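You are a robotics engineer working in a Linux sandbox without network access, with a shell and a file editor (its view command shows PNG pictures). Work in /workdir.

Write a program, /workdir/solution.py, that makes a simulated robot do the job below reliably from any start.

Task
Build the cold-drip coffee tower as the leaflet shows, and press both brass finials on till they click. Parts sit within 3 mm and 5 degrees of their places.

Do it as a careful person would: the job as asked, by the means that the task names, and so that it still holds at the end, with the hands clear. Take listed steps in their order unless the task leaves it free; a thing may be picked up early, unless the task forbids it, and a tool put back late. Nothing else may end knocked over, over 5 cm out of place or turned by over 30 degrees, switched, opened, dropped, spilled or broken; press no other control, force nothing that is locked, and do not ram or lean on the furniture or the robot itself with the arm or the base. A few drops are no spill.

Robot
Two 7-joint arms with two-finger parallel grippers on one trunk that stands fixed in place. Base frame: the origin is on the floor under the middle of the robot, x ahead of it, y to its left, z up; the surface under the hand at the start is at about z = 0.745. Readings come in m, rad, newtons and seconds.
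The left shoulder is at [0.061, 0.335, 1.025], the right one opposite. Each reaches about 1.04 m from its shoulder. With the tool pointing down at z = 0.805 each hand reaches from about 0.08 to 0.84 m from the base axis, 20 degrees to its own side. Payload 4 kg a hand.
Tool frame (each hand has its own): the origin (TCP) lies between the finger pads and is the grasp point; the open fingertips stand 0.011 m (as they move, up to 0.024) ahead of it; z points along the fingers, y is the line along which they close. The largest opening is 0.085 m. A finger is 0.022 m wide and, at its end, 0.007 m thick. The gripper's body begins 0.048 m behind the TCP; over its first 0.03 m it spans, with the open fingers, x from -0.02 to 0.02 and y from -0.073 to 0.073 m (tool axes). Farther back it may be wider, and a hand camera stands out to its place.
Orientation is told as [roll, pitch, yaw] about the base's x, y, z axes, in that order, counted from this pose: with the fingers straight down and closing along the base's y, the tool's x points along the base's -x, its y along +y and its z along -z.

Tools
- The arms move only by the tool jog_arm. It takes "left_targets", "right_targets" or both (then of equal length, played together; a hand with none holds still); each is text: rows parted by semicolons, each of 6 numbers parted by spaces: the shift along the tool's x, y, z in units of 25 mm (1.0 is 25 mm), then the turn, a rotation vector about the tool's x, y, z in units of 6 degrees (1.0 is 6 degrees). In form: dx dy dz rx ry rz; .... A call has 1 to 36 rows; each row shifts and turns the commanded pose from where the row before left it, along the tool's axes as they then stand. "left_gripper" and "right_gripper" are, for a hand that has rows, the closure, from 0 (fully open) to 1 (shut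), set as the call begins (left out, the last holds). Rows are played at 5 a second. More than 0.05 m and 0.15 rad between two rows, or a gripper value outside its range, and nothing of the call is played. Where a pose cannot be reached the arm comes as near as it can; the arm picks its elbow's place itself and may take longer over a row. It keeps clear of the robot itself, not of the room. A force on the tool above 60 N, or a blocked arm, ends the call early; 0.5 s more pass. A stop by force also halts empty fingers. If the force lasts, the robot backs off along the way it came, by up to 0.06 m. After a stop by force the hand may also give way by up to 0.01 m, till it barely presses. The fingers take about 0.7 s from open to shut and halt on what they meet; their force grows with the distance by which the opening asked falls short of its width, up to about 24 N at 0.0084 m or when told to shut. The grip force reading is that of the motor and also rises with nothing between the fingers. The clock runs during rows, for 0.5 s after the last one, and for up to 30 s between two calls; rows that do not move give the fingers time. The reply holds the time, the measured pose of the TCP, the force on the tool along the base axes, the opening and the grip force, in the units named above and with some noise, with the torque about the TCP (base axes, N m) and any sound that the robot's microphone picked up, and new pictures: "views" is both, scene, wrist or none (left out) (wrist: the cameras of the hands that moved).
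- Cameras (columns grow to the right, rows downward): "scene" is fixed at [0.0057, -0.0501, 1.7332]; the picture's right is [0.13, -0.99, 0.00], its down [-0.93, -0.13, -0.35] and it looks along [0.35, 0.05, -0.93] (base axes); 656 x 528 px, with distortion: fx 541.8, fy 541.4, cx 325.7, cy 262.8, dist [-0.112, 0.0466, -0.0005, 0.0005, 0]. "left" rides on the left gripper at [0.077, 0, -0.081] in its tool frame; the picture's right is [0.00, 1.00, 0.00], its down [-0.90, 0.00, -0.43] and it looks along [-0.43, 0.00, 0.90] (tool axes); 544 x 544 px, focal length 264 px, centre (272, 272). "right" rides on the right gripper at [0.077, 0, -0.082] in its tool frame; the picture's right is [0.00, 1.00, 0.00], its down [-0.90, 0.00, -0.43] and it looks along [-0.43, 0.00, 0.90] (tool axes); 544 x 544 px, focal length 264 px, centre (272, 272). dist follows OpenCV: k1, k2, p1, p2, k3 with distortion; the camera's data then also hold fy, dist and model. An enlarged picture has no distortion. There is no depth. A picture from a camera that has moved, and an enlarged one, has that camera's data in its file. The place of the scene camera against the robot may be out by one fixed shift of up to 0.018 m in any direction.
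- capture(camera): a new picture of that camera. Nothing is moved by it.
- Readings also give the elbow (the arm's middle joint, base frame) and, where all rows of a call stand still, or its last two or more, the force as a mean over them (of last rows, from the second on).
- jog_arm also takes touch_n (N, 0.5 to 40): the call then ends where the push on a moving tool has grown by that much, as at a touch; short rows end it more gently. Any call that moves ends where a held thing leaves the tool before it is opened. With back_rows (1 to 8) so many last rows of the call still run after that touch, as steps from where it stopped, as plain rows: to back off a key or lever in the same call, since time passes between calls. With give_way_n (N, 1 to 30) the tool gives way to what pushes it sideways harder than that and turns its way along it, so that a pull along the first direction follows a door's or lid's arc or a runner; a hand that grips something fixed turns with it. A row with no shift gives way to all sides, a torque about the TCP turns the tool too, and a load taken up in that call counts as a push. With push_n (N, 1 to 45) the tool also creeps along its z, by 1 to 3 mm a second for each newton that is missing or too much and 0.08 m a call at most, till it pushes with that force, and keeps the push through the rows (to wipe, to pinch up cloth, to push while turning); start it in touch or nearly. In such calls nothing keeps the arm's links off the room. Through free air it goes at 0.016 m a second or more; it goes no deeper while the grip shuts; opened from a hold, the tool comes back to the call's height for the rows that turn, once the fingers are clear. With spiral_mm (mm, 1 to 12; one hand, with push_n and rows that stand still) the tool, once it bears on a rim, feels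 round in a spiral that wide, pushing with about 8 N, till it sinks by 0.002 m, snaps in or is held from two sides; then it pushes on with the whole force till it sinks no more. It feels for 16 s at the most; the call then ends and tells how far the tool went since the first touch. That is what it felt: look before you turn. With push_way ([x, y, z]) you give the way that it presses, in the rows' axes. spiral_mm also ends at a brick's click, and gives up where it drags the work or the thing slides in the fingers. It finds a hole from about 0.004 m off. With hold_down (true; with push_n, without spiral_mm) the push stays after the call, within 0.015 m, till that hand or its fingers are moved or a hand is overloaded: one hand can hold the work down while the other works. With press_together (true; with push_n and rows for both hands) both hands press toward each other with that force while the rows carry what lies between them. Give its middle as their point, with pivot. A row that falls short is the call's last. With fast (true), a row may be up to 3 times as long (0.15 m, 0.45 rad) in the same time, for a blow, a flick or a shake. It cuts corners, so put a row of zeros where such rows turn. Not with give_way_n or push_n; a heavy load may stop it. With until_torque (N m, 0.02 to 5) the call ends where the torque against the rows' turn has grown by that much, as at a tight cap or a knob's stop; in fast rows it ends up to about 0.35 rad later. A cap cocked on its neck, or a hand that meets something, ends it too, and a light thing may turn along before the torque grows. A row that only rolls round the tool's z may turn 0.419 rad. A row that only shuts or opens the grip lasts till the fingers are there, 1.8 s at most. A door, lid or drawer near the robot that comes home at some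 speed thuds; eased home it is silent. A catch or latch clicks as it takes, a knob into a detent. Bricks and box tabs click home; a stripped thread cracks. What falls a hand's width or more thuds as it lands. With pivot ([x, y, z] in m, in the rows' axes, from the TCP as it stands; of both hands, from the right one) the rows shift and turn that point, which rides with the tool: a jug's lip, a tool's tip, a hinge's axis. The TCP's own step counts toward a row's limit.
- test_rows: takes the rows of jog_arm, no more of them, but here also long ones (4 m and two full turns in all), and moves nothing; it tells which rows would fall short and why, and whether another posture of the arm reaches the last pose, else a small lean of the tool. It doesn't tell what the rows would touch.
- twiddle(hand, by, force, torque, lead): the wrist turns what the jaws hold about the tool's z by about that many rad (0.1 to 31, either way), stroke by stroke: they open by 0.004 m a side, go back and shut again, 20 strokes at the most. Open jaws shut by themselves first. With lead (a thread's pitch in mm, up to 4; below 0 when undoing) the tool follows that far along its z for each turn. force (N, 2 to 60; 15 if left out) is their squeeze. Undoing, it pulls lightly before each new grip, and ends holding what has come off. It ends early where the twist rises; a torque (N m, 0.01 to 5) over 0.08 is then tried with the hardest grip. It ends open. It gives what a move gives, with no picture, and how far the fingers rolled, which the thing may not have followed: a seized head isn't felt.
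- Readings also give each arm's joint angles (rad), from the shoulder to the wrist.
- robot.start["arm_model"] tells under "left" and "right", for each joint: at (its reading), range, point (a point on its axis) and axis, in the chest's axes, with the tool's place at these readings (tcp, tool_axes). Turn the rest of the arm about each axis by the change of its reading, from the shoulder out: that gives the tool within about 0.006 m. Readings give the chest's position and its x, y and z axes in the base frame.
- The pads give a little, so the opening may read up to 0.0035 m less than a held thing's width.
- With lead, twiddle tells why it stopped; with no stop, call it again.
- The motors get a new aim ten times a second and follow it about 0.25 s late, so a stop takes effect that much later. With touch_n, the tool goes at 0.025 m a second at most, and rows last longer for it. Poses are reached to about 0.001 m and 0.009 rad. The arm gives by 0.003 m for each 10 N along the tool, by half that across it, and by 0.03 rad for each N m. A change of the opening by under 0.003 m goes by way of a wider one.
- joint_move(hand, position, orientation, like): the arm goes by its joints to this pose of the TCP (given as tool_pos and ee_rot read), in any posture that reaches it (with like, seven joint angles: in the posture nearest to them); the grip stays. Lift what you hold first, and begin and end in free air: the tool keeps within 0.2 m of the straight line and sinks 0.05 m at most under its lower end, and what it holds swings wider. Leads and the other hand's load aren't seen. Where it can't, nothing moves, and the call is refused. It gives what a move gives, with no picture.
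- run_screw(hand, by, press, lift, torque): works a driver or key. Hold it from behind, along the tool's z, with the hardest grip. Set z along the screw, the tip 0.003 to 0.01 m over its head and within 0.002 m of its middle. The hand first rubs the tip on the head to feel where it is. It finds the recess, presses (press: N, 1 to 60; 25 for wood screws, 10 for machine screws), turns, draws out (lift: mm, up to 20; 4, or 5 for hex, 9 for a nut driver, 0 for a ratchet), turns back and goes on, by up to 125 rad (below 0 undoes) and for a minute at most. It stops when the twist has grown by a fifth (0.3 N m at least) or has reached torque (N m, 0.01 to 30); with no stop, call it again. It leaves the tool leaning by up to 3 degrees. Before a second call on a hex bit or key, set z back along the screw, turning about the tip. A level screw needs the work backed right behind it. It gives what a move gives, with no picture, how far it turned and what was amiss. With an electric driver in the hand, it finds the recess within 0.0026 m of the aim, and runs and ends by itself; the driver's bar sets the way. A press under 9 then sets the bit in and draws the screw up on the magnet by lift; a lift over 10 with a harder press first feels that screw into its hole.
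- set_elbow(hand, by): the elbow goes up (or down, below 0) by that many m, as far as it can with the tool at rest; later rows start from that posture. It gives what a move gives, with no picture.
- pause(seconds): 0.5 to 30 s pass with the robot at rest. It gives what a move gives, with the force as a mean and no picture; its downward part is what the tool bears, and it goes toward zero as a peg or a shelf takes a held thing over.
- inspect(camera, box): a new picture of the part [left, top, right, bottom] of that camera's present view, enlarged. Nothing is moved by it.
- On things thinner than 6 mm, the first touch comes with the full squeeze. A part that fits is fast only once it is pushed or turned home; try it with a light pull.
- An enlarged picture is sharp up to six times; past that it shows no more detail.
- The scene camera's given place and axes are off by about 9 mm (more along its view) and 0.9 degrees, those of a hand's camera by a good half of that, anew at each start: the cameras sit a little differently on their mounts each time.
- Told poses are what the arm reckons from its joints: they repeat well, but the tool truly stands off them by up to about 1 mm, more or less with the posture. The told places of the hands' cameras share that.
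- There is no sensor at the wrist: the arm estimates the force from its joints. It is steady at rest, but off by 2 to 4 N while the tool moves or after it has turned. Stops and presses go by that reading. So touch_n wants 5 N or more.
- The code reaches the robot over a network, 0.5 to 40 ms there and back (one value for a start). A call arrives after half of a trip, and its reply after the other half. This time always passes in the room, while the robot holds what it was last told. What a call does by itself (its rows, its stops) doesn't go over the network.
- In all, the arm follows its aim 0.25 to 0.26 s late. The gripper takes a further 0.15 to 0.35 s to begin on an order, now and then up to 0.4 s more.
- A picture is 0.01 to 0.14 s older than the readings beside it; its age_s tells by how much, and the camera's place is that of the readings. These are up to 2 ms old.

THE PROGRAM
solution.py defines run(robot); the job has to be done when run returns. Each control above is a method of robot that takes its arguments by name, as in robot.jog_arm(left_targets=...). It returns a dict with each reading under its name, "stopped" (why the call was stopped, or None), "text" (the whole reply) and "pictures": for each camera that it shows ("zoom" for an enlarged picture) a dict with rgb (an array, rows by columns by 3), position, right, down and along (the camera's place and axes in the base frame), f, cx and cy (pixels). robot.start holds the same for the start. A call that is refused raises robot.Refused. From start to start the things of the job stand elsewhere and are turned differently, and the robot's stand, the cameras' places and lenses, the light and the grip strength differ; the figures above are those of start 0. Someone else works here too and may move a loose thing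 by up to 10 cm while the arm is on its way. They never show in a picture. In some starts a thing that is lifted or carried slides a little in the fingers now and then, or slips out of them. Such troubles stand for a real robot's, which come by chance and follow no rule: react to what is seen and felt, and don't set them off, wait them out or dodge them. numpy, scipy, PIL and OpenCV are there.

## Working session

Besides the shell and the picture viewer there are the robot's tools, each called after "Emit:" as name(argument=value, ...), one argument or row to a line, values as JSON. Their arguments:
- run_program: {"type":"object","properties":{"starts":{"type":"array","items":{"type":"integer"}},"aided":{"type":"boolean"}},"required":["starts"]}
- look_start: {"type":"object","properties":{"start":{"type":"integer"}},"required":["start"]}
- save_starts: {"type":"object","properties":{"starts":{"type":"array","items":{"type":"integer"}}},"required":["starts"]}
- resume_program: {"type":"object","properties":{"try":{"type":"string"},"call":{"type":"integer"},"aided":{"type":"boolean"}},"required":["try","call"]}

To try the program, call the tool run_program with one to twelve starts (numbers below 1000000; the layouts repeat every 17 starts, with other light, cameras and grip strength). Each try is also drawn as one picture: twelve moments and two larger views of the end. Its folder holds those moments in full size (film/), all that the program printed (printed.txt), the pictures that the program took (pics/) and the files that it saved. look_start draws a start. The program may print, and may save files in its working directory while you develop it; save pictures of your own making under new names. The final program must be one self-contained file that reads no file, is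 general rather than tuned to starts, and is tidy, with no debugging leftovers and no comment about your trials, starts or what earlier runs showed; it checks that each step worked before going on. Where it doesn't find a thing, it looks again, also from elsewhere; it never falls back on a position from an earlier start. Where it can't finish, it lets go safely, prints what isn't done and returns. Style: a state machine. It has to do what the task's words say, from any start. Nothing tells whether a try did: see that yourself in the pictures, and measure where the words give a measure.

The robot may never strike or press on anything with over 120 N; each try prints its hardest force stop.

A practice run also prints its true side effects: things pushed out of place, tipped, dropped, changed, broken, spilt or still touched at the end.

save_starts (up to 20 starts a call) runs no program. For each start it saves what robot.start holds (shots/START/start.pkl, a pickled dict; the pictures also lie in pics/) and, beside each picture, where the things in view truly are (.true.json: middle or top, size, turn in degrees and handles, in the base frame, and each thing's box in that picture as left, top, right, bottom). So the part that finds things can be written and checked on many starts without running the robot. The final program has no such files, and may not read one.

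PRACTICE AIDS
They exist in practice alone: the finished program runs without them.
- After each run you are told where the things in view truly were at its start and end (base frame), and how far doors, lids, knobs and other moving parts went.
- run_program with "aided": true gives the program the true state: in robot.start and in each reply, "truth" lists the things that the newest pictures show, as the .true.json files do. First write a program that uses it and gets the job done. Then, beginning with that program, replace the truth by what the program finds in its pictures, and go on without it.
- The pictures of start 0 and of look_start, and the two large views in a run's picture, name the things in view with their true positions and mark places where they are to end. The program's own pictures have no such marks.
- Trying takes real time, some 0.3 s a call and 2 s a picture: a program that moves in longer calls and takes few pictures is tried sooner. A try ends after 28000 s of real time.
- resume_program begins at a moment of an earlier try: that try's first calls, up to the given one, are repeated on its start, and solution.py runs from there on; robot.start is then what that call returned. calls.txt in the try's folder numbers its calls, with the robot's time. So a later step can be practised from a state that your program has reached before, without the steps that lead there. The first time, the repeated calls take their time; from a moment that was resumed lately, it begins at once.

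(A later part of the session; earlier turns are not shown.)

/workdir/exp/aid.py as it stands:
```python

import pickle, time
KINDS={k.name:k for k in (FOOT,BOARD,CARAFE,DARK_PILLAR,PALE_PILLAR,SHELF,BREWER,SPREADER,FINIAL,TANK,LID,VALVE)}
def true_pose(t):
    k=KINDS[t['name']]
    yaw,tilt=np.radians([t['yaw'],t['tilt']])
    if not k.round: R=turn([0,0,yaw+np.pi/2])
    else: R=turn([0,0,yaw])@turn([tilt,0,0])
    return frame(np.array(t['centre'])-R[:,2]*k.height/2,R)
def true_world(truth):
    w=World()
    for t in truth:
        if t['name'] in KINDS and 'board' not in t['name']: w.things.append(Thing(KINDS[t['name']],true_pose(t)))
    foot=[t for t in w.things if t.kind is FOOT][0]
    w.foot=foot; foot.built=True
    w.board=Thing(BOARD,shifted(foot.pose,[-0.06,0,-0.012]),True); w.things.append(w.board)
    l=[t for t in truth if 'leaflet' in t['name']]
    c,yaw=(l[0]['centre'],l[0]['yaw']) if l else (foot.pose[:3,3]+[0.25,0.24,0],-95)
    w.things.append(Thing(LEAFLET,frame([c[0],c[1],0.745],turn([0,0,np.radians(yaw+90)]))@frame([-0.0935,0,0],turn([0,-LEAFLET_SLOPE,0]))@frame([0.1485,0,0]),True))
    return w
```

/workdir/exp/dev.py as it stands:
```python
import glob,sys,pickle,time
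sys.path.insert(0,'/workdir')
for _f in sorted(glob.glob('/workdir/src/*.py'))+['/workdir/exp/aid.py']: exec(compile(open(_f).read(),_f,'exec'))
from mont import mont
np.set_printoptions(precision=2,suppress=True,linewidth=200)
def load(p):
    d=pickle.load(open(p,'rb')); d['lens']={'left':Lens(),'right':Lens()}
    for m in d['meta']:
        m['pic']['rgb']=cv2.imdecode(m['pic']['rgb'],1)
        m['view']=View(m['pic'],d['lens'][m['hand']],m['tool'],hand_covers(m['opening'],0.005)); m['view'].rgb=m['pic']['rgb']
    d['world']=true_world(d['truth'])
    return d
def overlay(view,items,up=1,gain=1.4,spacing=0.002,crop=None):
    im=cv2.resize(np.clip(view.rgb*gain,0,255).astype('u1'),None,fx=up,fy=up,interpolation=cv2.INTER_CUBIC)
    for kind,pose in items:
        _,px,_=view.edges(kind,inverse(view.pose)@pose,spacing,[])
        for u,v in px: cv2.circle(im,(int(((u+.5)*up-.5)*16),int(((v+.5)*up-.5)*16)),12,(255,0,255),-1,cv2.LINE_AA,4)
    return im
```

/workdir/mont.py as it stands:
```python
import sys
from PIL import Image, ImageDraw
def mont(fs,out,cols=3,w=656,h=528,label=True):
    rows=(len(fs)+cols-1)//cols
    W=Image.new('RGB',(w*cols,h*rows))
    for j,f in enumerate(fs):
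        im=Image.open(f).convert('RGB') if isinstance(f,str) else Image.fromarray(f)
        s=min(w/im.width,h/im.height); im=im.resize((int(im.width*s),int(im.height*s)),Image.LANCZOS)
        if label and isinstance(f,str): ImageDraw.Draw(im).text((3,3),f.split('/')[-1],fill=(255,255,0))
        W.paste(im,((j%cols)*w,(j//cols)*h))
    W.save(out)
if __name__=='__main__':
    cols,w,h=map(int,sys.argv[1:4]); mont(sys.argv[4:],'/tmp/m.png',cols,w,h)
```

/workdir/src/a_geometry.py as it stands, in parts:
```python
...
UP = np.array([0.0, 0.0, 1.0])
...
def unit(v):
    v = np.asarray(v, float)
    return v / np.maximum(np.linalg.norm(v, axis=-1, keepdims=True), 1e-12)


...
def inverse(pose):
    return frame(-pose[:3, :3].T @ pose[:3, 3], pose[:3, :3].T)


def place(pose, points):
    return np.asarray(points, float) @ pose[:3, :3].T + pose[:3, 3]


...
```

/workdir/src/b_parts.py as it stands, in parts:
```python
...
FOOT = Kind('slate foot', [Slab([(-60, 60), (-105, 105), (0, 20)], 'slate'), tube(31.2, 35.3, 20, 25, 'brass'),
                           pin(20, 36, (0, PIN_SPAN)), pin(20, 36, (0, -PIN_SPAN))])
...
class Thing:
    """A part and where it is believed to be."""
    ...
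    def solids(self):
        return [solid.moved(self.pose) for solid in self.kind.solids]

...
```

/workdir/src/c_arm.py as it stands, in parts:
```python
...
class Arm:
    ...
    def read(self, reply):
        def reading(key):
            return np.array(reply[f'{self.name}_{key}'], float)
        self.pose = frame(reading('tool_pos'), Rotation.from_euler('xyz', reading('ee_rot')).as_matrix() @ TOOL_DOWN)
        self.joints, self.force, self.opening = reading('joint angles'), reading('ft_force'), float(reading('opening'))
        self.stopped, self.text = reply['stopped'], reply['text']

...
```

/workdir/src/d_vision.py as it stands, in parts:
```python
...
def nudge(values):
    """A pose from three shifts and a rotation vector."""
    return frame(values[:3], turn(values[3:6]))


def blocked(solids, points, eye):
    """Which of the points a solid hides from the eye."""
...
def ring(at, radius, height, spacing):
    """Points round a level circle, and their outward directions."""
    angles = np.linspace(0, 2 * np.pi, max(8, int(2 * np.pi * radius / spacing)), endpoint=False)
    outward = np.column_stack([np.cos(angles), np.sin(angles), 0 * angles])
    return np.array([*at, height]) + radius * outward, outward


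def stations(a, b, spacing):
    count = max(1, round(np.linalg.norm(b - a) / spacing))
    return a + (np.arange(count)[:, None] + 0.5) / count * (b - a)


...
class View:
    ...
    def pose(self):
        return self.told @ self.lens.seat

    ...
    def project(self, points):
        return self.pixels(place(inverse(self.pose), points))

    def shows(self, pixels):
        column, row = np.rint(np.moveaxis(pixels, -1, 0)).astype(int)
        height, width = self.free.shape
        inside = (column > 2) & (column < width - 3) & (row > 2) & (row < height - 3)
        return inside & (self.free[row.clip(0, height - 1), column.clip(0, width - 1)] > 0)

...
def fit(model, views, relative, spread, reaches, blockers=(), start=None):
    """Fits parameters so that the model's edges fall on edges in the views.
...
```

Emit:
run_program(
  starts=[17,35,53,71,89,5,9,10,11],
  aided=true,
)

```text
start 17: the program ran to its end; ended at 93 s after 78 calls; force stops 0; side effects: none; picture: runs/011_start17/film.png
truly, at the start (base frame, m): carafe middle [0.507, 0.274, 0.807], turned 99.0 degrees; long dark pillar middle [0.49, 0.195, 0.832], turned -90.0 degrees; short pale pillar middle [0.49, -0.185, 0.82], turned -90.0 degrees; tower shelf middle [0.285, 0.1, 0.774], turned -90.0 degrees; long dark pillar middle [0.49, 0.135, 0.832], turned -90.0 degrees; short pale pillar middle [0.49, -0.245, 0.82], turned -90.0 degrees; tower shelf middle [0.285, -0.15, 0.774], turned -90.0 degrees; short brew cylinder middle [0.365, 0.334, 0.782], turned -126.0 degrees; drip spreader middle [0.371, 0.22, 0.77], turned -117.0 degrees; tall water tank middle [0.559, -0.095, 0.804], turned -85.0 degrees; tank lid middle [0.436, -0.343, 0.766], turned -31.0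 degrees; drip valve rod middle [0.285, -0.315, 0.816], turned -90.0 degrees; brass finial middle [0.551, -0.257, 0.757], turned -1.0 degrees; brass finial middle [0.567, -0.297, 0.757], turned 166.0 degrees; slate foot middle [0.445, -0.025, 0.775], turned -90.0 degrees; beige parts board middle [0.385, -0.025, 0.8], turned -90.0 degrees
truly, at the end (base frame, m): carafe middle [0.507, 0.274, 0.807], turned 99.0 degrees; long dark pillar middle [0.49, 0.195, 0.832], turned -90.0 degrees; short pale pillar middle [0.49, -0.185, 0.82], turned -90.0 degrees; tower shelf middle [0.285, 0.1, 0.774], turned -90.0 degrees; long dark pillar middle [0.49, 0.135, 0.832], turned -90.0 degrees; short pale pillar middle [0.49, -0.245, 0.82], turned -90.0 degrees; tower shelf middle [0.285, -0.15, 0.774], turned -90.0 degrees; short brew cylinder middle [0.365, 0.334, 0.782], turned -126.0 degrees; drip spreader middle [0.371, 0.22, 0.77], turned -117.0 degrees; tall water tank middle [0.559, -0.095, 0.804], turned -85.0 degrees; tank lid middle [0.436, -0.343, 0.766], turned -31.0 degrees; drip valve rod middle [0.285, -0.315, 0.816], turned -90.0 degrees; brass finial middle [0.551, -0.257, 0.757], turned -1.0 degrees; brass finial middle [0.567, -0.297, 0.757], turned 166.0 degrees; drip tower leaflet middle [0.715, 0.208, 0.878], turned -79.0 degrees

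start 35: the program ran to its end; ended at 107 s after 87 calls; force stops 0; side effects: none; picture: runs/011_start35/film.png
truly, at the start (base frame, m): carafe middle [0.553, 0.333, 0.807], turned -131.0 degrees; long dark pillar middle [0.54, 0.245, 0.832], turned -90.0 degrees; short pale pillar middle [0.54, -0.135, 0.82], turned -90.0 degrees; tower shelf middle [0.335, 0.15, 0.774], turned -90.0 degrees; long dark pillar middle [0.54, 0.185, 0.832], turned -90.0 degrees; short pale pillar middle [0.54, -0.195, 0.82], turned -90.0 degrees; tower shelf middle [0.335, -0.1, 0.774], turned -90.0 degrees; short brew cylinder middle [0.38, 0.445, 0.77], turned 5.0 degrees; drip spreader middle [0.486, 0.194, 0.77], turned -7.0 degrees; tall water tank middle [0.404, -0.365, 0.804], turned -114.0 degrees; tank lid middle [0.579, -0.355, 0.754], turned 124.0 degrees; drip valve rod middle [0.335, -0.265, 0.816], turned -90.0 degrees; brass finial middle [0.421, -0.143, 0.769], turned 142.0 degrees; brass finial middle [0.3, -0.288, 0.769], turned 173.0 degrees; slate foot middle [0.495, 0.025, 0.775], turned -90.0 degrees; beige parts board middle [0.435, 0.025, 0.8], turned -90.0 degrees
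truly, at the end (base frame, m): carafe middle [0.553, 0.333, 0.807], turned -131.0 degrees; long dark pillar middle [0.54, 0.245, 0.832], turned -90.0 degrees; short pale pillar middle [0.54, -0.135, 0.82], turned -90.0 degrees; tower shelf middle [0.335, 0.15, 0.774], turned -90.0 degrees; long dark pillar middle [0.54, 0.185, 0.832], turned -90.0 degrees; short pale pillar middle [0.54, -0.195, 0.82], turned -90.0 degrees; tower shelf middle [0.335, -0.1, 0.774], turned -90.0 degrees; short brew cylinder middle [0.38, 0.445, 0.77], turned 5.0 degrees; drip spreader middle [0.486, 0.194, 0.77], turned -7.0 degrees; tall water tank middle [0.404, -0.365, 0.804], turned -114.0 degrees; tank lid middle [0.579, -0.355, 0.754], turned 124.0 degrees; drip valve rod middle [0.335, -0.265, 0.816], turned -90.0 degrees; brass finial middle [0.421, -0.143, 0.769], turned 142.0 degrees; brass finial middle [0.3, -0.288, 0.769], turned 173.0 degrees

start 53: the program ran to its end; ended at 91 s after 78 calls; force stops 0; side effects: none; picture: runs/011_start53/film.png
truly, at the start (base frame, m): carafe middle [0.442, 0.279, 0.807], turned -66.0 degrees; long dark pillar middle [0.49, 0.195, 0.832], turned -90.0 degrees; short pale pillar middle [0.49, -0.185, 0.82], turned -90.0 degrees; tower shelf middle [0.285, 0.1, 0.774], turned -90.0 degrees; long dark pillar middle [0.49, 0.135, 0.832], turned -90.0 degrees; short pale pillar middle [0.49, -0.245, 0.82], turned -90.0 degrees; tower shelf middle [0.285, -0.15, 0.774], turned -90.0 degrees; short brew cylinder middle [0.318, 0.274, 0.794], turned 160.0 degrees; drip spreader middle [0.411, 0.169, 0.77], turned -63.0 degrees; tall water tank middle [0.416, -0.276, 0.816], turned -151.0 degrees; tank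 lid middle [0.589, -0.309, 0.754], turned -91.0 degrees; drip valve rod middle [0.285, -0.315, 0.816], turned -90.0 degrees; brass finial middle [0.213, -0.142, 0.756], turned -92.0 degrees; brass finial middle [0.358, -0.187, 0.769], turned -152.0 degrees; drip tower leaflet middle [0.706, 0.178, 0.878], turned -104.0 degrees; slate foot middle [0.445, -0.025, 0.775], turned -90.0 degrees
truly, at the end (base frame, m): carafe middle [0.442, 0.279, 0.807], turned -66.0 degrees; long dark pillar middle [0.49, 0.195, 0.832], turned -90.0 degrees; short pale pillar middle [0.49, -0.185, 0.82], turned -90.0 degrees; tower shelf middle [0.285, 0.1, 0.774], turned -90.0 degrees; long dark pillar middle [0.49, 0.135, 0.832], turned -90.0 degrees; short pale pillar middle [0.49, -0.245, 0.82], turned -90.0 degrees; tower shelf middle [0.285, -0.15, 0.774], turned -90.0 degrees; short brew cylinder middle [0.318, 0.274, 0.794], turned 160.0 degrees; drip spreader middle [0.411, 0.169, 0.77], turned -63.0 degrees; tall water tank middle [0.416, -0.276, 0.816], turned -151.0 degrees; tank lid middle [0.589, -0.309, 0.754], turned -91.0 degrees; drip valve rod middle [0.285, -0.315, 0.816], turned -90.0 degrees; brass finial middle [0.213, -0.142, 0.756], turned -92.0 degrees; brass finial middle [0.358, -0.187, 0.769], turned -152.0 degrees; drip tower leaflet middle [0.706, 0.178, 0.878], turned -104.0 degrees

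start 71: the program ran to its end; ended at 92 s after 78 calls; force stops 0; side effects: none; picture: runs/011_start71/film.png
truly, at the start (base frame, m): carafe middle [0.466, 0.408, 0.775], turned 7.0 degrees; long dark pillar middle [0.49, 0.195, 0.832], turned -90.0 degrees; short pale pillar middle [0.49, -0.185, 0.82], turned -90.0 degrees; tower shelf middle [0.285, 0.1, 0.774], turned -90.0 degrees; long dark pillar middle [0.49, 0.135, 0.832], turned -90.0 degrees; short pale pillar middle [0.49, -0.245, 0.82], turned -90.0 degrees; tower shelf middle [0.285, -0.15, 0.774], turned -90.0 degrees; short brew cylinder middle [0.286, 0.243, 0.794], turned 110.0 degrees; drip spreader middle [0.416, 0.197, 0.77], turned 76.0 degrees; tall water tank middle [0.573, -0.153, 0.804], turned 124.0 degrees; tank lid middle [0.282, -0.415, 0.754], turned 142.0 degrees; drip valve rod middle [0.285, -0.315, 0.816], turned -90.0 degrees; brass finial middle [0.39, -0.395, 0.757], turned 9.0 degrees; brass finial middle [0.343, -0.235, 0.769], turned 12.0 degrees; drip tower leaflet middle [0.71, 0.132, 0.878], turned -93.0 degrees; slate foot middle [0.445, -0.025, 0.775], turned -90.0 degrees
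truly, at the end (base frame, m): carafe middle [0.466, 0.408, 0.775], turned 7.0 degrees; long dark pillar middle [0.49, 0.195, 0.832], turned -90.0 degrees; short pale pillar middle [0.49, -0.185, 0.82], turned -90.0 degrees; tower shelf middle [0.285, 0.1, 0.774], turned -90.0 degrees; long dark pillar middle [0.49, 0.135, 0.832], turned -90.0 degrees; short pale pillar middle [0.49, -0.245, 0.82], turned -90.0 degrees; tower shelf middle [0.285, -0.15, 0.774], turned -90.0 degrees; short brew cylinder middle [0.286, 0.243, 0.794], turned 110.0 degrees; drip spreader middle [0.416, 0.197, 0.77], turned 76.0 degrees; tall water tank middle [0.573, -0.153, 0.804], turned 124.0 degrees; tank lid middle [0.282, -0.415, 0.754], turned 142.0 degrees; drip valve rod middle [0.285, -0.315, 0.816], turned -90.0 degrees; brass finial middle [0.39, -0.395, 0.757], turned 9.0 degrees; brass finial middle [0.343, -0.235, 0.769], turned 12.0 degrees

start 89: the program crashed; ended at 0 s after 0 calls; force stops 0; side effects: none; picture: runs/011_start89/film.png
truly, at the start (base frame, m): carafe middle [0.714, 0.335, 0.807], turned -117.0 degrees; long dark pillar middle [0.74, 0.245, 0.832], turned -90.0 degrees; short pale pillar middle [0.74, -0.135, 0.82], turned -90.0 degrees; tower shelf middle [0.535, 0.15, 0.774], turned -90.0 degrees; long dark pillar middle [0.74, 0.185, 0.832], turned -90.0 degrees; short pale pillar middle [0.74, -0.195, 0.82], turned -90.0 degrees; tower shelf middle [0.535, -0.1, 0.774], turned -90.0 degrees; short brew cylinder middle [0.621, 0.263, 0.794], turned -158.0 degrees; drip spreader middle [0.688, 0.42, 0.758], turned 76.0 degrees; tall water tank middle [0.809, -0.148, 0.804], turned 104.0 degrees; tank lid middle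 [0.6, -0.275, 0.766], turned 18.0 degrees; drip valve rod middle [0.535, -0.265, 0.816], turned -90.0 degrees; brass finial middle [0.493, -0.339, 0.757], turned 31.0 degrees; brass finial middle [0.713, -0.237, 0.769], turned 28.0 degrees; beige parts board middle [0.635, 0.025, 0.8], turned -90.0 degrees
truly, at the end (base frame, m): carafe middle [0.714, 0.335, 0.807], turned -117.0 degrees; long dark pillar middle [0.74, 0.245, 0.832], turned -90.0 degrees; short pale pillar middle [0.74, -0.135, 0.82], turned -90.0 degrees; tower shelf middle [0.535, 0.15, 0.774], turned -90.0 degrees; long dark pillar middle [0.74, 0.185, 0.832], turned -90.0 degrees; short pale pillar middle [0.74, -0.195, 0.82], turned -90.0 degrees; tower shelf middle [0.535, -0.1, 0.774], turned -90.0 degrees; short brew cylinder middle [0.621, 0.263, 0.794], turned -158.0 degrees; drip spreader middle [0.688, 0.42, 0.758], turned 76.0 degrees; tall water tank middle [0.809, -0.148, 0.804], turned 104.0 degrees; tank lid middle [0.6, -0.275, 0.766], turned 18.0 degrees; drip valve rod middle [0.535, -0.265, 0.816], turned -90.0 degrees; brass finial middle [0.493, -0.339, 0.757], turned 31.0 degrees; brass finial middle [0.713, -0.237, 0.769], turned 28.0 degrees; beige parts board middle [0.635, 0.025, 0.8], turned -90.0 degrees
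Traceback (most recent call last):
  File "solution.py", line 963, in run
    W=true_world(robot.start['truth'])
  File "solution.py", line 955, in true_world
    foot=[t for t in w.things if t.kind is FOOT][0]
         ~~~~~~~~~~~~~~~~~~~~~~~~~~~~~~~~~~~~~~~^^^
IndexError: list index out of range

start 5: the program ran to its end; ended at 91 s after 76 calls; force stops 0; side effects: none; picture: runs/011_start5/film.png
truly, at the start (base frame, m): carafe middle [0.376, 0.311, 0.795], turned -39.0 degrees; long dark pillar middle [0.49, 0.145, 0.832], turned -90.0 degrees; short pale pillar middle [0.49, -0.235, 0.82], turned -90.0 degrees; tower shelf middle [0.285, 0.05, 0.774], turned -90.0 degrees; long dark pillar middle [0.49, 0.085, 0.832], turned -90.0 degrees; short pale pillar middle [0.49, -0.295, 0.82], turned -90.0 degrees; tower shelf middle [0.285, -0.2, 0.774], turned -90.0 degrees; short brew cylinder middle [0.31, 0.212, 0.794], turned -68.0 degrees; drip spreader middle [0.408, 0.145, 0.77], turned -9.0 degrees; tall water tank middle [0.56, -0.14, 0.804], turned 161.0 degrees; tank lid middle [0.31, -0.447, 0.761], turned -85.0 degrees; drip valve rod middle [0.285, -0.365, 0.816], turned -90.0 degrees; brass finial middle [0.378, -0.439, 0.757], turned 133.0 degrees; brass finial middle [0.48, -0.446, 0.757], turned -121.0 degrees; drip tower leaflet middle [0.673, 0.206, 0.878], turned -84.0 degrees; slate foot middle [0.445, -0.075, 0.775], turned -90.0 degrees
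truly, at the end (base frame, m): carafe middle [0.376, 0.311, 0.795], turned -39.0 degrees; long dark pillar middle [0.49, 0.145, 0.832], turned -90.0 degrees; short pale pillar middle [0.49, -0.235, 0.82], turned -90.0 degrees; tower shelf middle [0.285, 0.05, 0.774], turned -90.0 degrees; long dark pillar middle [0.49, 0.085, 0.832], turned -90.0 degrees; short pale pillar middle [0.49, -0.295, 0.82], turned -90.0 degrees; tower shelf middle [0.285, -0.2, 0.774], turned -90.0 degrees; short brew cylinder middle [0.31, 0.212, 0.794], turned -68.0 degrees; drip spreader middle [0.408, 0.145, 0.77], turned -9.0 degrees; tall water tank middle [0.56, -0.14, 0.804], turned 161.0 degrees; tank lid middle [0.31, -0.447, 0.761], turned -85.0 degrees; drip valve rod middle [0.285, -0.365, 0.816], turned -90.0 degrees; brass finial middle [0.378, -0.439, 0.757], turned 133.0 degrees; brass finial middle [0.48, -0.446, 0.757], turned -121.0 degrees; drip tower leaflet middle [0.673, 0.206, 0.878], turned -84.0 degrees

start 9: the program ran to its end; ended at 89 s after 74 calls; force stops 0; side effects: none; picture: runs/011_start9/film.png
truly, at the start (base frame, m): carafe middle [0.437, 0.078, 0.807], turned 8.0 degrees; long dark pillar middle [0.54, 0.145, 0.832], turned -90.0 degrees; short pale pillar middle [0.54, -0.235, 0.82], turned -90.0 degrees; tower shelf middle [0.335, 0.05, 0.774], turned -90.0 degrees; long dark pillar middle [0.54, 0.085, 0.832], turned -90.0 degrees; short pale pillar middle [0.54, -0.295, 0.82], turned -90.0 degrees; tower shelf middle [0.335, -0.2, 0.774], turned -90.0 degrees; short brew cylinder middle [0.522, 0.291, 0.782], turned -108.0 degrees; drip spreader middle [0.335, 0.231, 0.77], turned 77.0 degrees; tall water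 tank middle [0.677, -0.439, 0.774], turned 67.0 degrees; tank lid middle [0.468, -0.411, 0.766], turned 77.0 degrees; drip valve rod middle [0.335, -0.365, 0.816], turned -90.0 degrees; brass finial middle [0.266, -0.26, 0.756], turned 92.0 degrees; brass finial middle [0.457, -0.216, 0.769], turned 73.0 degrees; drip tower leaflet middle [0.732, 0.183, 0.878], turned -99.0 degrees; slate foot middle [0.495, -0.075, 0.775], turned -90.0 degrees
truly, at the end (base frame, m): carafe middle [0.437, 0.078, 0.807], turned 8.0 degrees; long dark pillar middle [0.54, 0.145, 0.832], turned -90.0 degrees; short pale pillar middle [0.54, -0.235, 0.82], turned -90.0 degrees; tower shelf middle [0.335, 0.05, 0.774], turned -90.0 degrees; long dark pillar middle [0.54, 0.085, 0.832], turned -90.0 degrees; short pale pillar middle [0.54, -0.295, 0.82], turned -90.0 degrees; tower shelf middle [0.335, -0.2, 0.774], turned -90.0 degrees; short brew cylinder middle [0.522, 0.291, 0.782], turned -108.0 degrees; drip spreader middle [0.335, 0.231, 0.77], turned 77.0 degrees; tall water tank middle [0.677, -0.439, 0.774], turned 67.0 degrees; tank lid middle [0.468, -0.411, 0.766], turned 77.0 degrees; drip valve rod middle [0.335, -0.365, 0.816], turned -90.0 degrees; brass finial middle [0.266, -0.26, 0.756], turned 92.0 degrees; brass finial middle [0.457, -0.216, 0.769], turned 73.0 degrees

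start 10: the program ran to its end; ended at 100 s after 82 calls; force stops 0; side effects: none; picture: runs/011_start10/film.png
truly, at the start (base frame, m): carafe middle [0.53, 0.465, 0.775], turned -176.0 degrees; long dark pillar middle [0.54, 0.245, 0.832], turned -90.0 degrees; short pale pillar middle [0.54, -0.135, 0.82], turned -90.0 degrees; tower shelf middle [0.335, 0.15, 0.774], turned -90.0 degrees; long dark pillar middle [0.54, 0.185, 0.832], turned -90.0 degrees; short pale pillar middle [0.54, -0.195, 0.82], turned -90.0 degrees; tower shelf middle [0.335, -0.1, 0.774], turned -90.0 degrees; short brew cylinder middle [0.454, 0.357, 0.794], turned 17.0 degrees; drip spreader middle [0.41, 0.214, 0.77], turned 162.0 degrees; tall water tank middle [0.301, -0.429, 0.775], turned -175.0 degrees; tank lid middle [0.631, -0.229, 0.754], turned 148.0 degrees; drip valve rod middle [0.335, -0.265, 0.816], turned -90.0 degrees; brass finial middle [0.618, -0.009, 0.757], turned 78.0 degrees; brass finial middle [0.392, 0.017, 0.769], turned 131.0 degrees; slate foot middle [0.495, 0.025, 0.775], turned -90.0 degrees; beige parts board middle [0.435, 0.025, 0.8], turned -90.0 degrees
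truly, at the end (base frame, m): carafe middle [0.53, 0.465, 0.775], turned -176.0 degrees; long dark pillar middle [0.54, 0.245, 0.832], turned -90.0 degrees; short pale pillar middle [0.54, -0.135, 0.82], turned -90.0 degrees; tower shelf middle [0.335, 0.15, 0.774], turned -90.0 degrees; long dark pillar middle [0.54, 0.185, 0.832], turned -90.0 degrees; short pale pillar middle [0.54, -0.195, 0.82], turned -90.0 degrees; tower shelf middle [0.335, -0.1, 0.774], turned -90.0 degrees; short brew cylinder middle [0.454, 0.357, 0.794], turned 17.0 degrees; drip spreader middle [0.41, 0.214, 0.77], turned 162.0 degrees; tall water tank middle [0.301, -0.429, 0.775], turned -175.0 degrees; tank lid middle [0.631, -0.229, 0.754], turned 148.0 degrees; drip valve rod middle [0.335, -0.265, 0.816], turned -90.0 degrees; brass finial middle [0.618, -0.009, 0.757], turned 78.0 degrees; brass finial middle [0.392, 0.017, 0.769], turned 131.0 degrees; drip tower leaflet middle [0.737, 0.272, 0.878], turned -82.0 degrees

start 11: the program ran to its end; ended at 108 s after 83 calls; force stops 0; side effects: none; picture: runs/011_start11/film.png
truly, at the start (base frame, m): carafe middle [0.417, 0.208, 0.807], turned 167.0 degrees; long dark pillar middle [0.59, 0.145, 0.832], turned -90.0 degrees; short pale pillar middle [0.59, -0.235, 0.82], turned -90.0 degrees; tower shelf middle [0.385, 0.05, 0.774], turned -90.0 degrees; long dark pillar middle [0.59, 0.085, 0.832], turned -90.0 degrees; short pale pillar middle [0.59, -0.295, 0.82], turned -90.0 degrees; tower shelf middle [0.385, -0.2, 0.774], turned -90.0 degrees; short brew cylinder middle [0.553, 0.311, 0.782], turned 156.0 degrees; drip spreader middle [0.683, -0.11, 0.758], turned -165.0 degrees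; tall water tank middle [0.396, -0.459, 0.804], turned -53.0 degrees; tank lid middle [0.494, -0.46, 0.754], turned 177.0 degrees; drip valve rod middle [0.385, -0.365, 0.816], turned -90.0 degrees; brass finial middle [0.453, -0.183, 0.769], turned -24.0 degrees; brass finial middle [0.653, -0.291, 0.756], turned -94.0 degrees; slate foot middle [0.545, -0.075, 0.775], turned -90.0 degrees; drip tower leaflet middle [0.778, 0.187, 0.878], turned -85.0 degrees
truly, at the end (base frame, m): carafe middle [0.417, 0.208, 0.807], turned 167.0 degrees; long dark pillar middle [0.59, 0.145, 0.832], turned -90.0 degrees; short pale pillar middle [0.59, -0.235, 0.82], turned -90.0 degrees; tower shelf middle [0.385, 0.05, 0.774], turned -90.0 degrees; long dark pillar middle [0.59, 0.085, 0.832], turned -90.0 degrees; short pale pillar middle [0.59, -0.295, 0.82], turned -90.0 degrees; tower shelf middle [0.385, -0.2, 0.774], turned -90.0 degrees; short brew cylinder middle [0.553, 0.311, 0.782], turned 156.0 degrees; drip spreader middle [0.683, -0.11, 0.758], turned -165.0 degrees; tall water tank middle [0.396, -0.459, 0.804], turned -53.0 degrees; tank lid middle [0.494, -0.46, 0.754], turned 177.0 degrees; drip valve rod middle [0.385, -0.365, 0.816], turned -90.0 degrees; brass finial middle [0.453, -0.183, 0.769], turned -24.0 degrees; brass finial middle [0.653, -0.291, 0.756], turned -94.0 degrees
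```

```bash
cd /workdir && cat > src/d_vision2.py <<'E'


# ---------------------------------------------------------------- finding things

@functools.cache
def facets(kind):
    """Points spread over a kind's opaque faces, clear of their rims: places, normals times areas, colours."""
    spacing, faces = np.clip(kind.extent / 14, 0.002, 0.03), []
    for slab in kind.slabs:
        grid = [stations(low, high, spacing)[:, 0] for low, high in slab.spans[:2, :, None]]
        points = np.array([(x, y, slab.spans[2, 1]) for x, y in itertools.product(*grid)])
        faces.append((points, np.tile(UP * spacing ** 2, (len(points), 1)), [slab.colour] * len(points)))
    for lathe in kind.lathes:
        for a, b in zip(lathe.profile, lathe.profile[1:]) if lathe.colour != 'glass' else ():
            bands = stations(a, b, spacing)
            for radius, height in bands:
                points, outward = ring(lathe.at, radius, height, spacing)
                normals = ((b - a)[1] * outward - (b - a)[0] * UP) / len(bands) * 2 * np.pi * radius / len(points)
                faces.append((points, normals, [lathe.colour] * len(points)))
    points, normals, colours = (np.concatenate(column) for column in zip(*faces))
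    keep = np.ones(len(points), bool)
    for x, y, height, radius in kind.holes:
        keep &= np.linalg.norm(points - (x, y, height), axis=1) > radius + 0.001
    return points[keep], normals[keep], colours[keep]


def patches(kind, eye):
    """The facets that show from the eye (in the part's frame): places, apparent areas, colours."""
    points, normals, colours = facets(kind)
    rays = unit(eye - points)
    areas = (normals * rays).sum(1)
    seen = areas > 0.3 * np.linalg.norm(normals, axis=1)
    seen[seen] = ~blocked(kind.opaque, points[seen], eye)
    return points[seen], areas[seen], colours[seen]
E
cat > exp/sets.py <<'E'
exec(open('/workdir/exp/dev.py').read())
SETS=['011_start17','011_start35','011_start53','011_start71','011_start5','011_start9','011_start10','011_start11','008_start13','008_start16']
def calibrated(name):
    d=load(f'/workdir/runs/{name}/data.pkl'); W=d['world']
    for h in ('left','right'):
        V=[m['view'] for m in d['meta'] if m['hand']==h and m['label'] in('calib','survey')]
        G=[Thing(FOOT,np.eye(4))]
        rel=lambda p,v: inverse(v.told@nudge(p[:6]))@W.foot.pose@nudge(p[6:])
        p,s=fit(FOOT,V,rel,[.005]*3+[.01]*3+[.003,.003,.002,1e-4,1e-4,.02],[.006,.004,.002,.001,.0005,.0005])
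        d['lens'][h].seat=nudge(p[:6]); d[h]=(p,s)
    return d
E
cat > /tmp/col.py <<'E'
exec(open('/workdir/exp/sets.py').read())
import collections
S=collections.defaultdict(list)
for n in SETS:
    d=calibrated(n); W=d['world']; print(n,[ (d[h][0][6:9]*1000,round(d[h][1],2)) for h in('left','right')],end=' ')
    refs=[]
    for m in d['meta']:
        if m['label'] not in('survey','calib'): continue
        v=m['view']; eye=v.pose[:3,3]; got={}
        for t in W.things:
            if t.kind.round and t.pose[2,2]<.9: continue
            p,a,c=patches(t.kind,place(inverse(t.pose),eye)); p=place(t.pose,p); px=v.project(p)
            ok=v.shows(px); ok[ok]=~blocked(W.solids([t])[3:],p[ok],eye)
            col=v.image[np.rint(px[ok,1]).astype(int),np.rint(px[ok,0]).astype(int)]
            for cc in set(c[ok]): got.setdefault((t.kind.name,cc),[]).append(col[c[ok]==cc])
        if ('parts board','beige') not in got: continue
        ref=np.median(np.vstack(got['parts board','beige']),0); refs.append(ref)
        for k,x in got.items(): S[k].append(np.vstack(x)-ref)
        g=np.array([(x,y,0) for x in np.arange(-.19,.2,.02) for y in np.r_[-.55:-.37:.02,.38:.56:.02]]); px=v.project(place(W.board.pose,g)); px=px[v.shows(px)]
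        S['table',''].append(v.image[np.rint(px[:,1]).astype(int),np.rint(px[:,0]).astype(int)]-ref)
    print(np.median(refs[:6],0),np.median(refs[-6:],0),np.std(refs[:6],0))
for k,x in sorted(S.items(),key=lambda kv:kv[0][1]):
    x=np.vstack(x); print('%-20s %-7s'%k,*[np.percentile(x[:,i],[5,25,50,75,95]) for i in range(3)])
E
python /tmp/col.py
```

```text
011_start17 [(array([ 0.9 ,  0.67, -0.89]), 0.66), (array([0.98, 3.33, 1.54]), 0.51)] [4.93 0.14 0.22] [4.6  0.13 0.2 ] [0.09 0.   0.01]
011_start35 [(array([-0.22, -0.15, -1.77]), 0.6), (array([0.36, 0.9 , 1.55]), 0.69)] [4.87 0.16 0.24] [4.75 0.11 0.23] [0.1  0.01 0.01]
011_start53 [(array([ 1.11, -0.12, -1.09]), 0.65), (array([0.22, 0.16, 1.69]), 0.63)] [4.87 0.15 0.25] [4.84 0.16 0.25] [0.1  0.   0.01]
011_start71 [(array([-0.31, -0.01, -1.24]), 0.62), (array([-0.16, -0.25,  0.62]), 0.67)] [4.9  0.15 0.23] [4.74 0.18 0.25] [0.13 0.   0.01]
011_start5 [(array([ 0.03,  0.02, -0.59]), 0.66), (array([-0.05, -0.41,  1.57]), 0.67)] [4.86 0.18 0.28] [4.74 0.14 0.25] [0.06 0.   0.01]
011_start9 [(array([ 0.2,  1. , -0.3]), 0.69), (array([-0.13,  1.32,  0.95]), 0.68)] [5.04 0.13 0.24] [4.69 0.15 0.25] [0.12 0.   0.01]
011_start10 [(array([-0.09, -0.42, -0.6 ]), 0.66), (array([-0.47,  0.43,  1.06]), 0.66)] [4.85 0.16 0.24] [4.77 0.18 0.24] [0.12 0.01 0.01]
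011_start11 [(array([ 0.99, -0.31, -1.06]), 0.61), (array([ 0.23, -0.3 ,  1.13]), 0.7)] [4.86 0.16 0.23] [4.79 0.16 0.24] [0.04 0.   0.01]
008_start13 [(array([ 0.05,  1.05, -1.57]), 0.66), (array([-0.25, -0.32,  0.11]), 0.65)] [4.84 0.12 0.2 ] [4.62 0.14 0.21] [0.12 0.   0.  ]
008_start16 [(array([ 0.22,  1.06, -0.78]), 0.58), (array([-0.66, -0.25,  0.86]), 0.68)] [4.82 0.13 0.19] [4.8  0.13 0.16] [0.1  0.   0.01]
table                        [-0.45 -0.24 -0.05  0.21  0.46] [-0.14 -0.11 -0.09 -0.08 -0.07] [-0.21 -0.19 -0.18 -0.17 -0.16]
parts board          beige   [-0.5  -0.14  0.    0.08  0.2 ] [-0.02 -0.01  0.    0.01  0.02] [-0.04 -0.01  0.    0.01  0.03]
short pale pillar    beige   [-0.67 -0.48 -0.35 -0.23 -0.1 ] [0.04 0.07 0.08 0.1  0.11] [0.06 0.11 0.13 0.16 0.18]
short brew cylinder  black   [-1.   -0.73 -0.53 -0.43 -0.26] [-0.13 -0.12 -0.11 -0.1  -0.07] [-0.23 -0.21 -0.19 -0.17 -0.13]
tall water tank      black   [-1.09 -0.6  -0.46 -0.39 -0.25] [-0.15 -0.13 -0.12 -0.1  -0.07] [-0.21 -0.2  -0.19 -0.17 -0.15]
drip valve rod       black   [-1.21 -0.95 -0.82 -0.64 -0.33] [-0.12 -0.1  -0.08 -0.03 -0.  ] [-0.23 -0.21 -0.19 -0.09 -0.03]
long dark pillar     brass   [-1.13 -0.78 -0.6  -0.49 -0.27] [0.03 0.14 0.16 0.19 0.26] [0.02 0.32 0.51 0.61 0.68]
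tall water tank      brass   [-1.38 -1.34 -1.26 -1.14 -1.11] [-0.04 -0.01 -0.    0.01  0.03] [-0.11 -0.05 -0.02  0.02  0.09]
slate foot           brass   [-1.27 -0.77 -0.58 -0.37  0.03] [-0.04  0.08  0.12  0.14  0.16] [-0.08  0.29  0.48  0.59  0.68]
brass finial         brass   [-0.89 -0.71 -0.58 -0.45 -0.15] [0.02 0.12 0.16 0.19 0.23] [0.04 0.34 0.52 0.62 0.71]
short pale pillar    brass   [-0.81 -0.63 -0.53 -0.42 -0.18] [0.06 0.13 0.16 0.2  0.25] [0.1  0.34 0.5  0.6  0.66]
drip valve rod       brass   [-0.84 -0.72 -0.64 -0.56 -0.34] [0.03 0.1  0.16 0.19 0.21] [0.02 0.14 0.27 0.36 0.43]
slate foot           slate   [-0.94 -0.73 -0.63 -0.53 -0.39] [-0.15 -0.14 -0.13 -0.12  0.03] [-0.25 -0.24 -0.23 -0.22  0.08]
drip spreader        steel   [-0.64 -0.4  -0.26  0.    0.59] [-0.13 -0.1  -0.09 -0.08 -0.04] [-0.23 -0.2  -0.19 -0.18 -0.09]
carafe               teal    [-1.1  -0.92 -0.72 -0.57 -0.14] [-0.93 -0.76 -0.62 -0.37 -0.13] [-0.22 -0.18 -0.16 -0.13 -0.11]
tank lid             teal    [-0.88 -0.63 -0.56 -0.5  -0.41] [-0.92 -0.87 -0.82 -0.73 -0.3 ] [-0.23 -0.22 -0.22 -0.21 -0.17]
long dark pillar     walnut  [-1.22 -1.06 -0.93 -0.81 -0.64] [0.03 0.08 0.12 0.15 0.2 ] [-0.06 -0.02  0.01  0.04  0.08]
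tower shelf          walnut  [-0.82 -0.62 -0.49 -0.35 -0.09] [0.01 0.06 0.11 0.15 0.2 ] [-0.15 -0.11 -0.07 -0.01  0.04]
leaflet              white   [-1.05 -0.23  0.07  0.2   0.28] [-0.13 -0.09 -0.08 -0.07  0.02] [-0.21 -0.17 -0.16 -0.15 -0.08]
```

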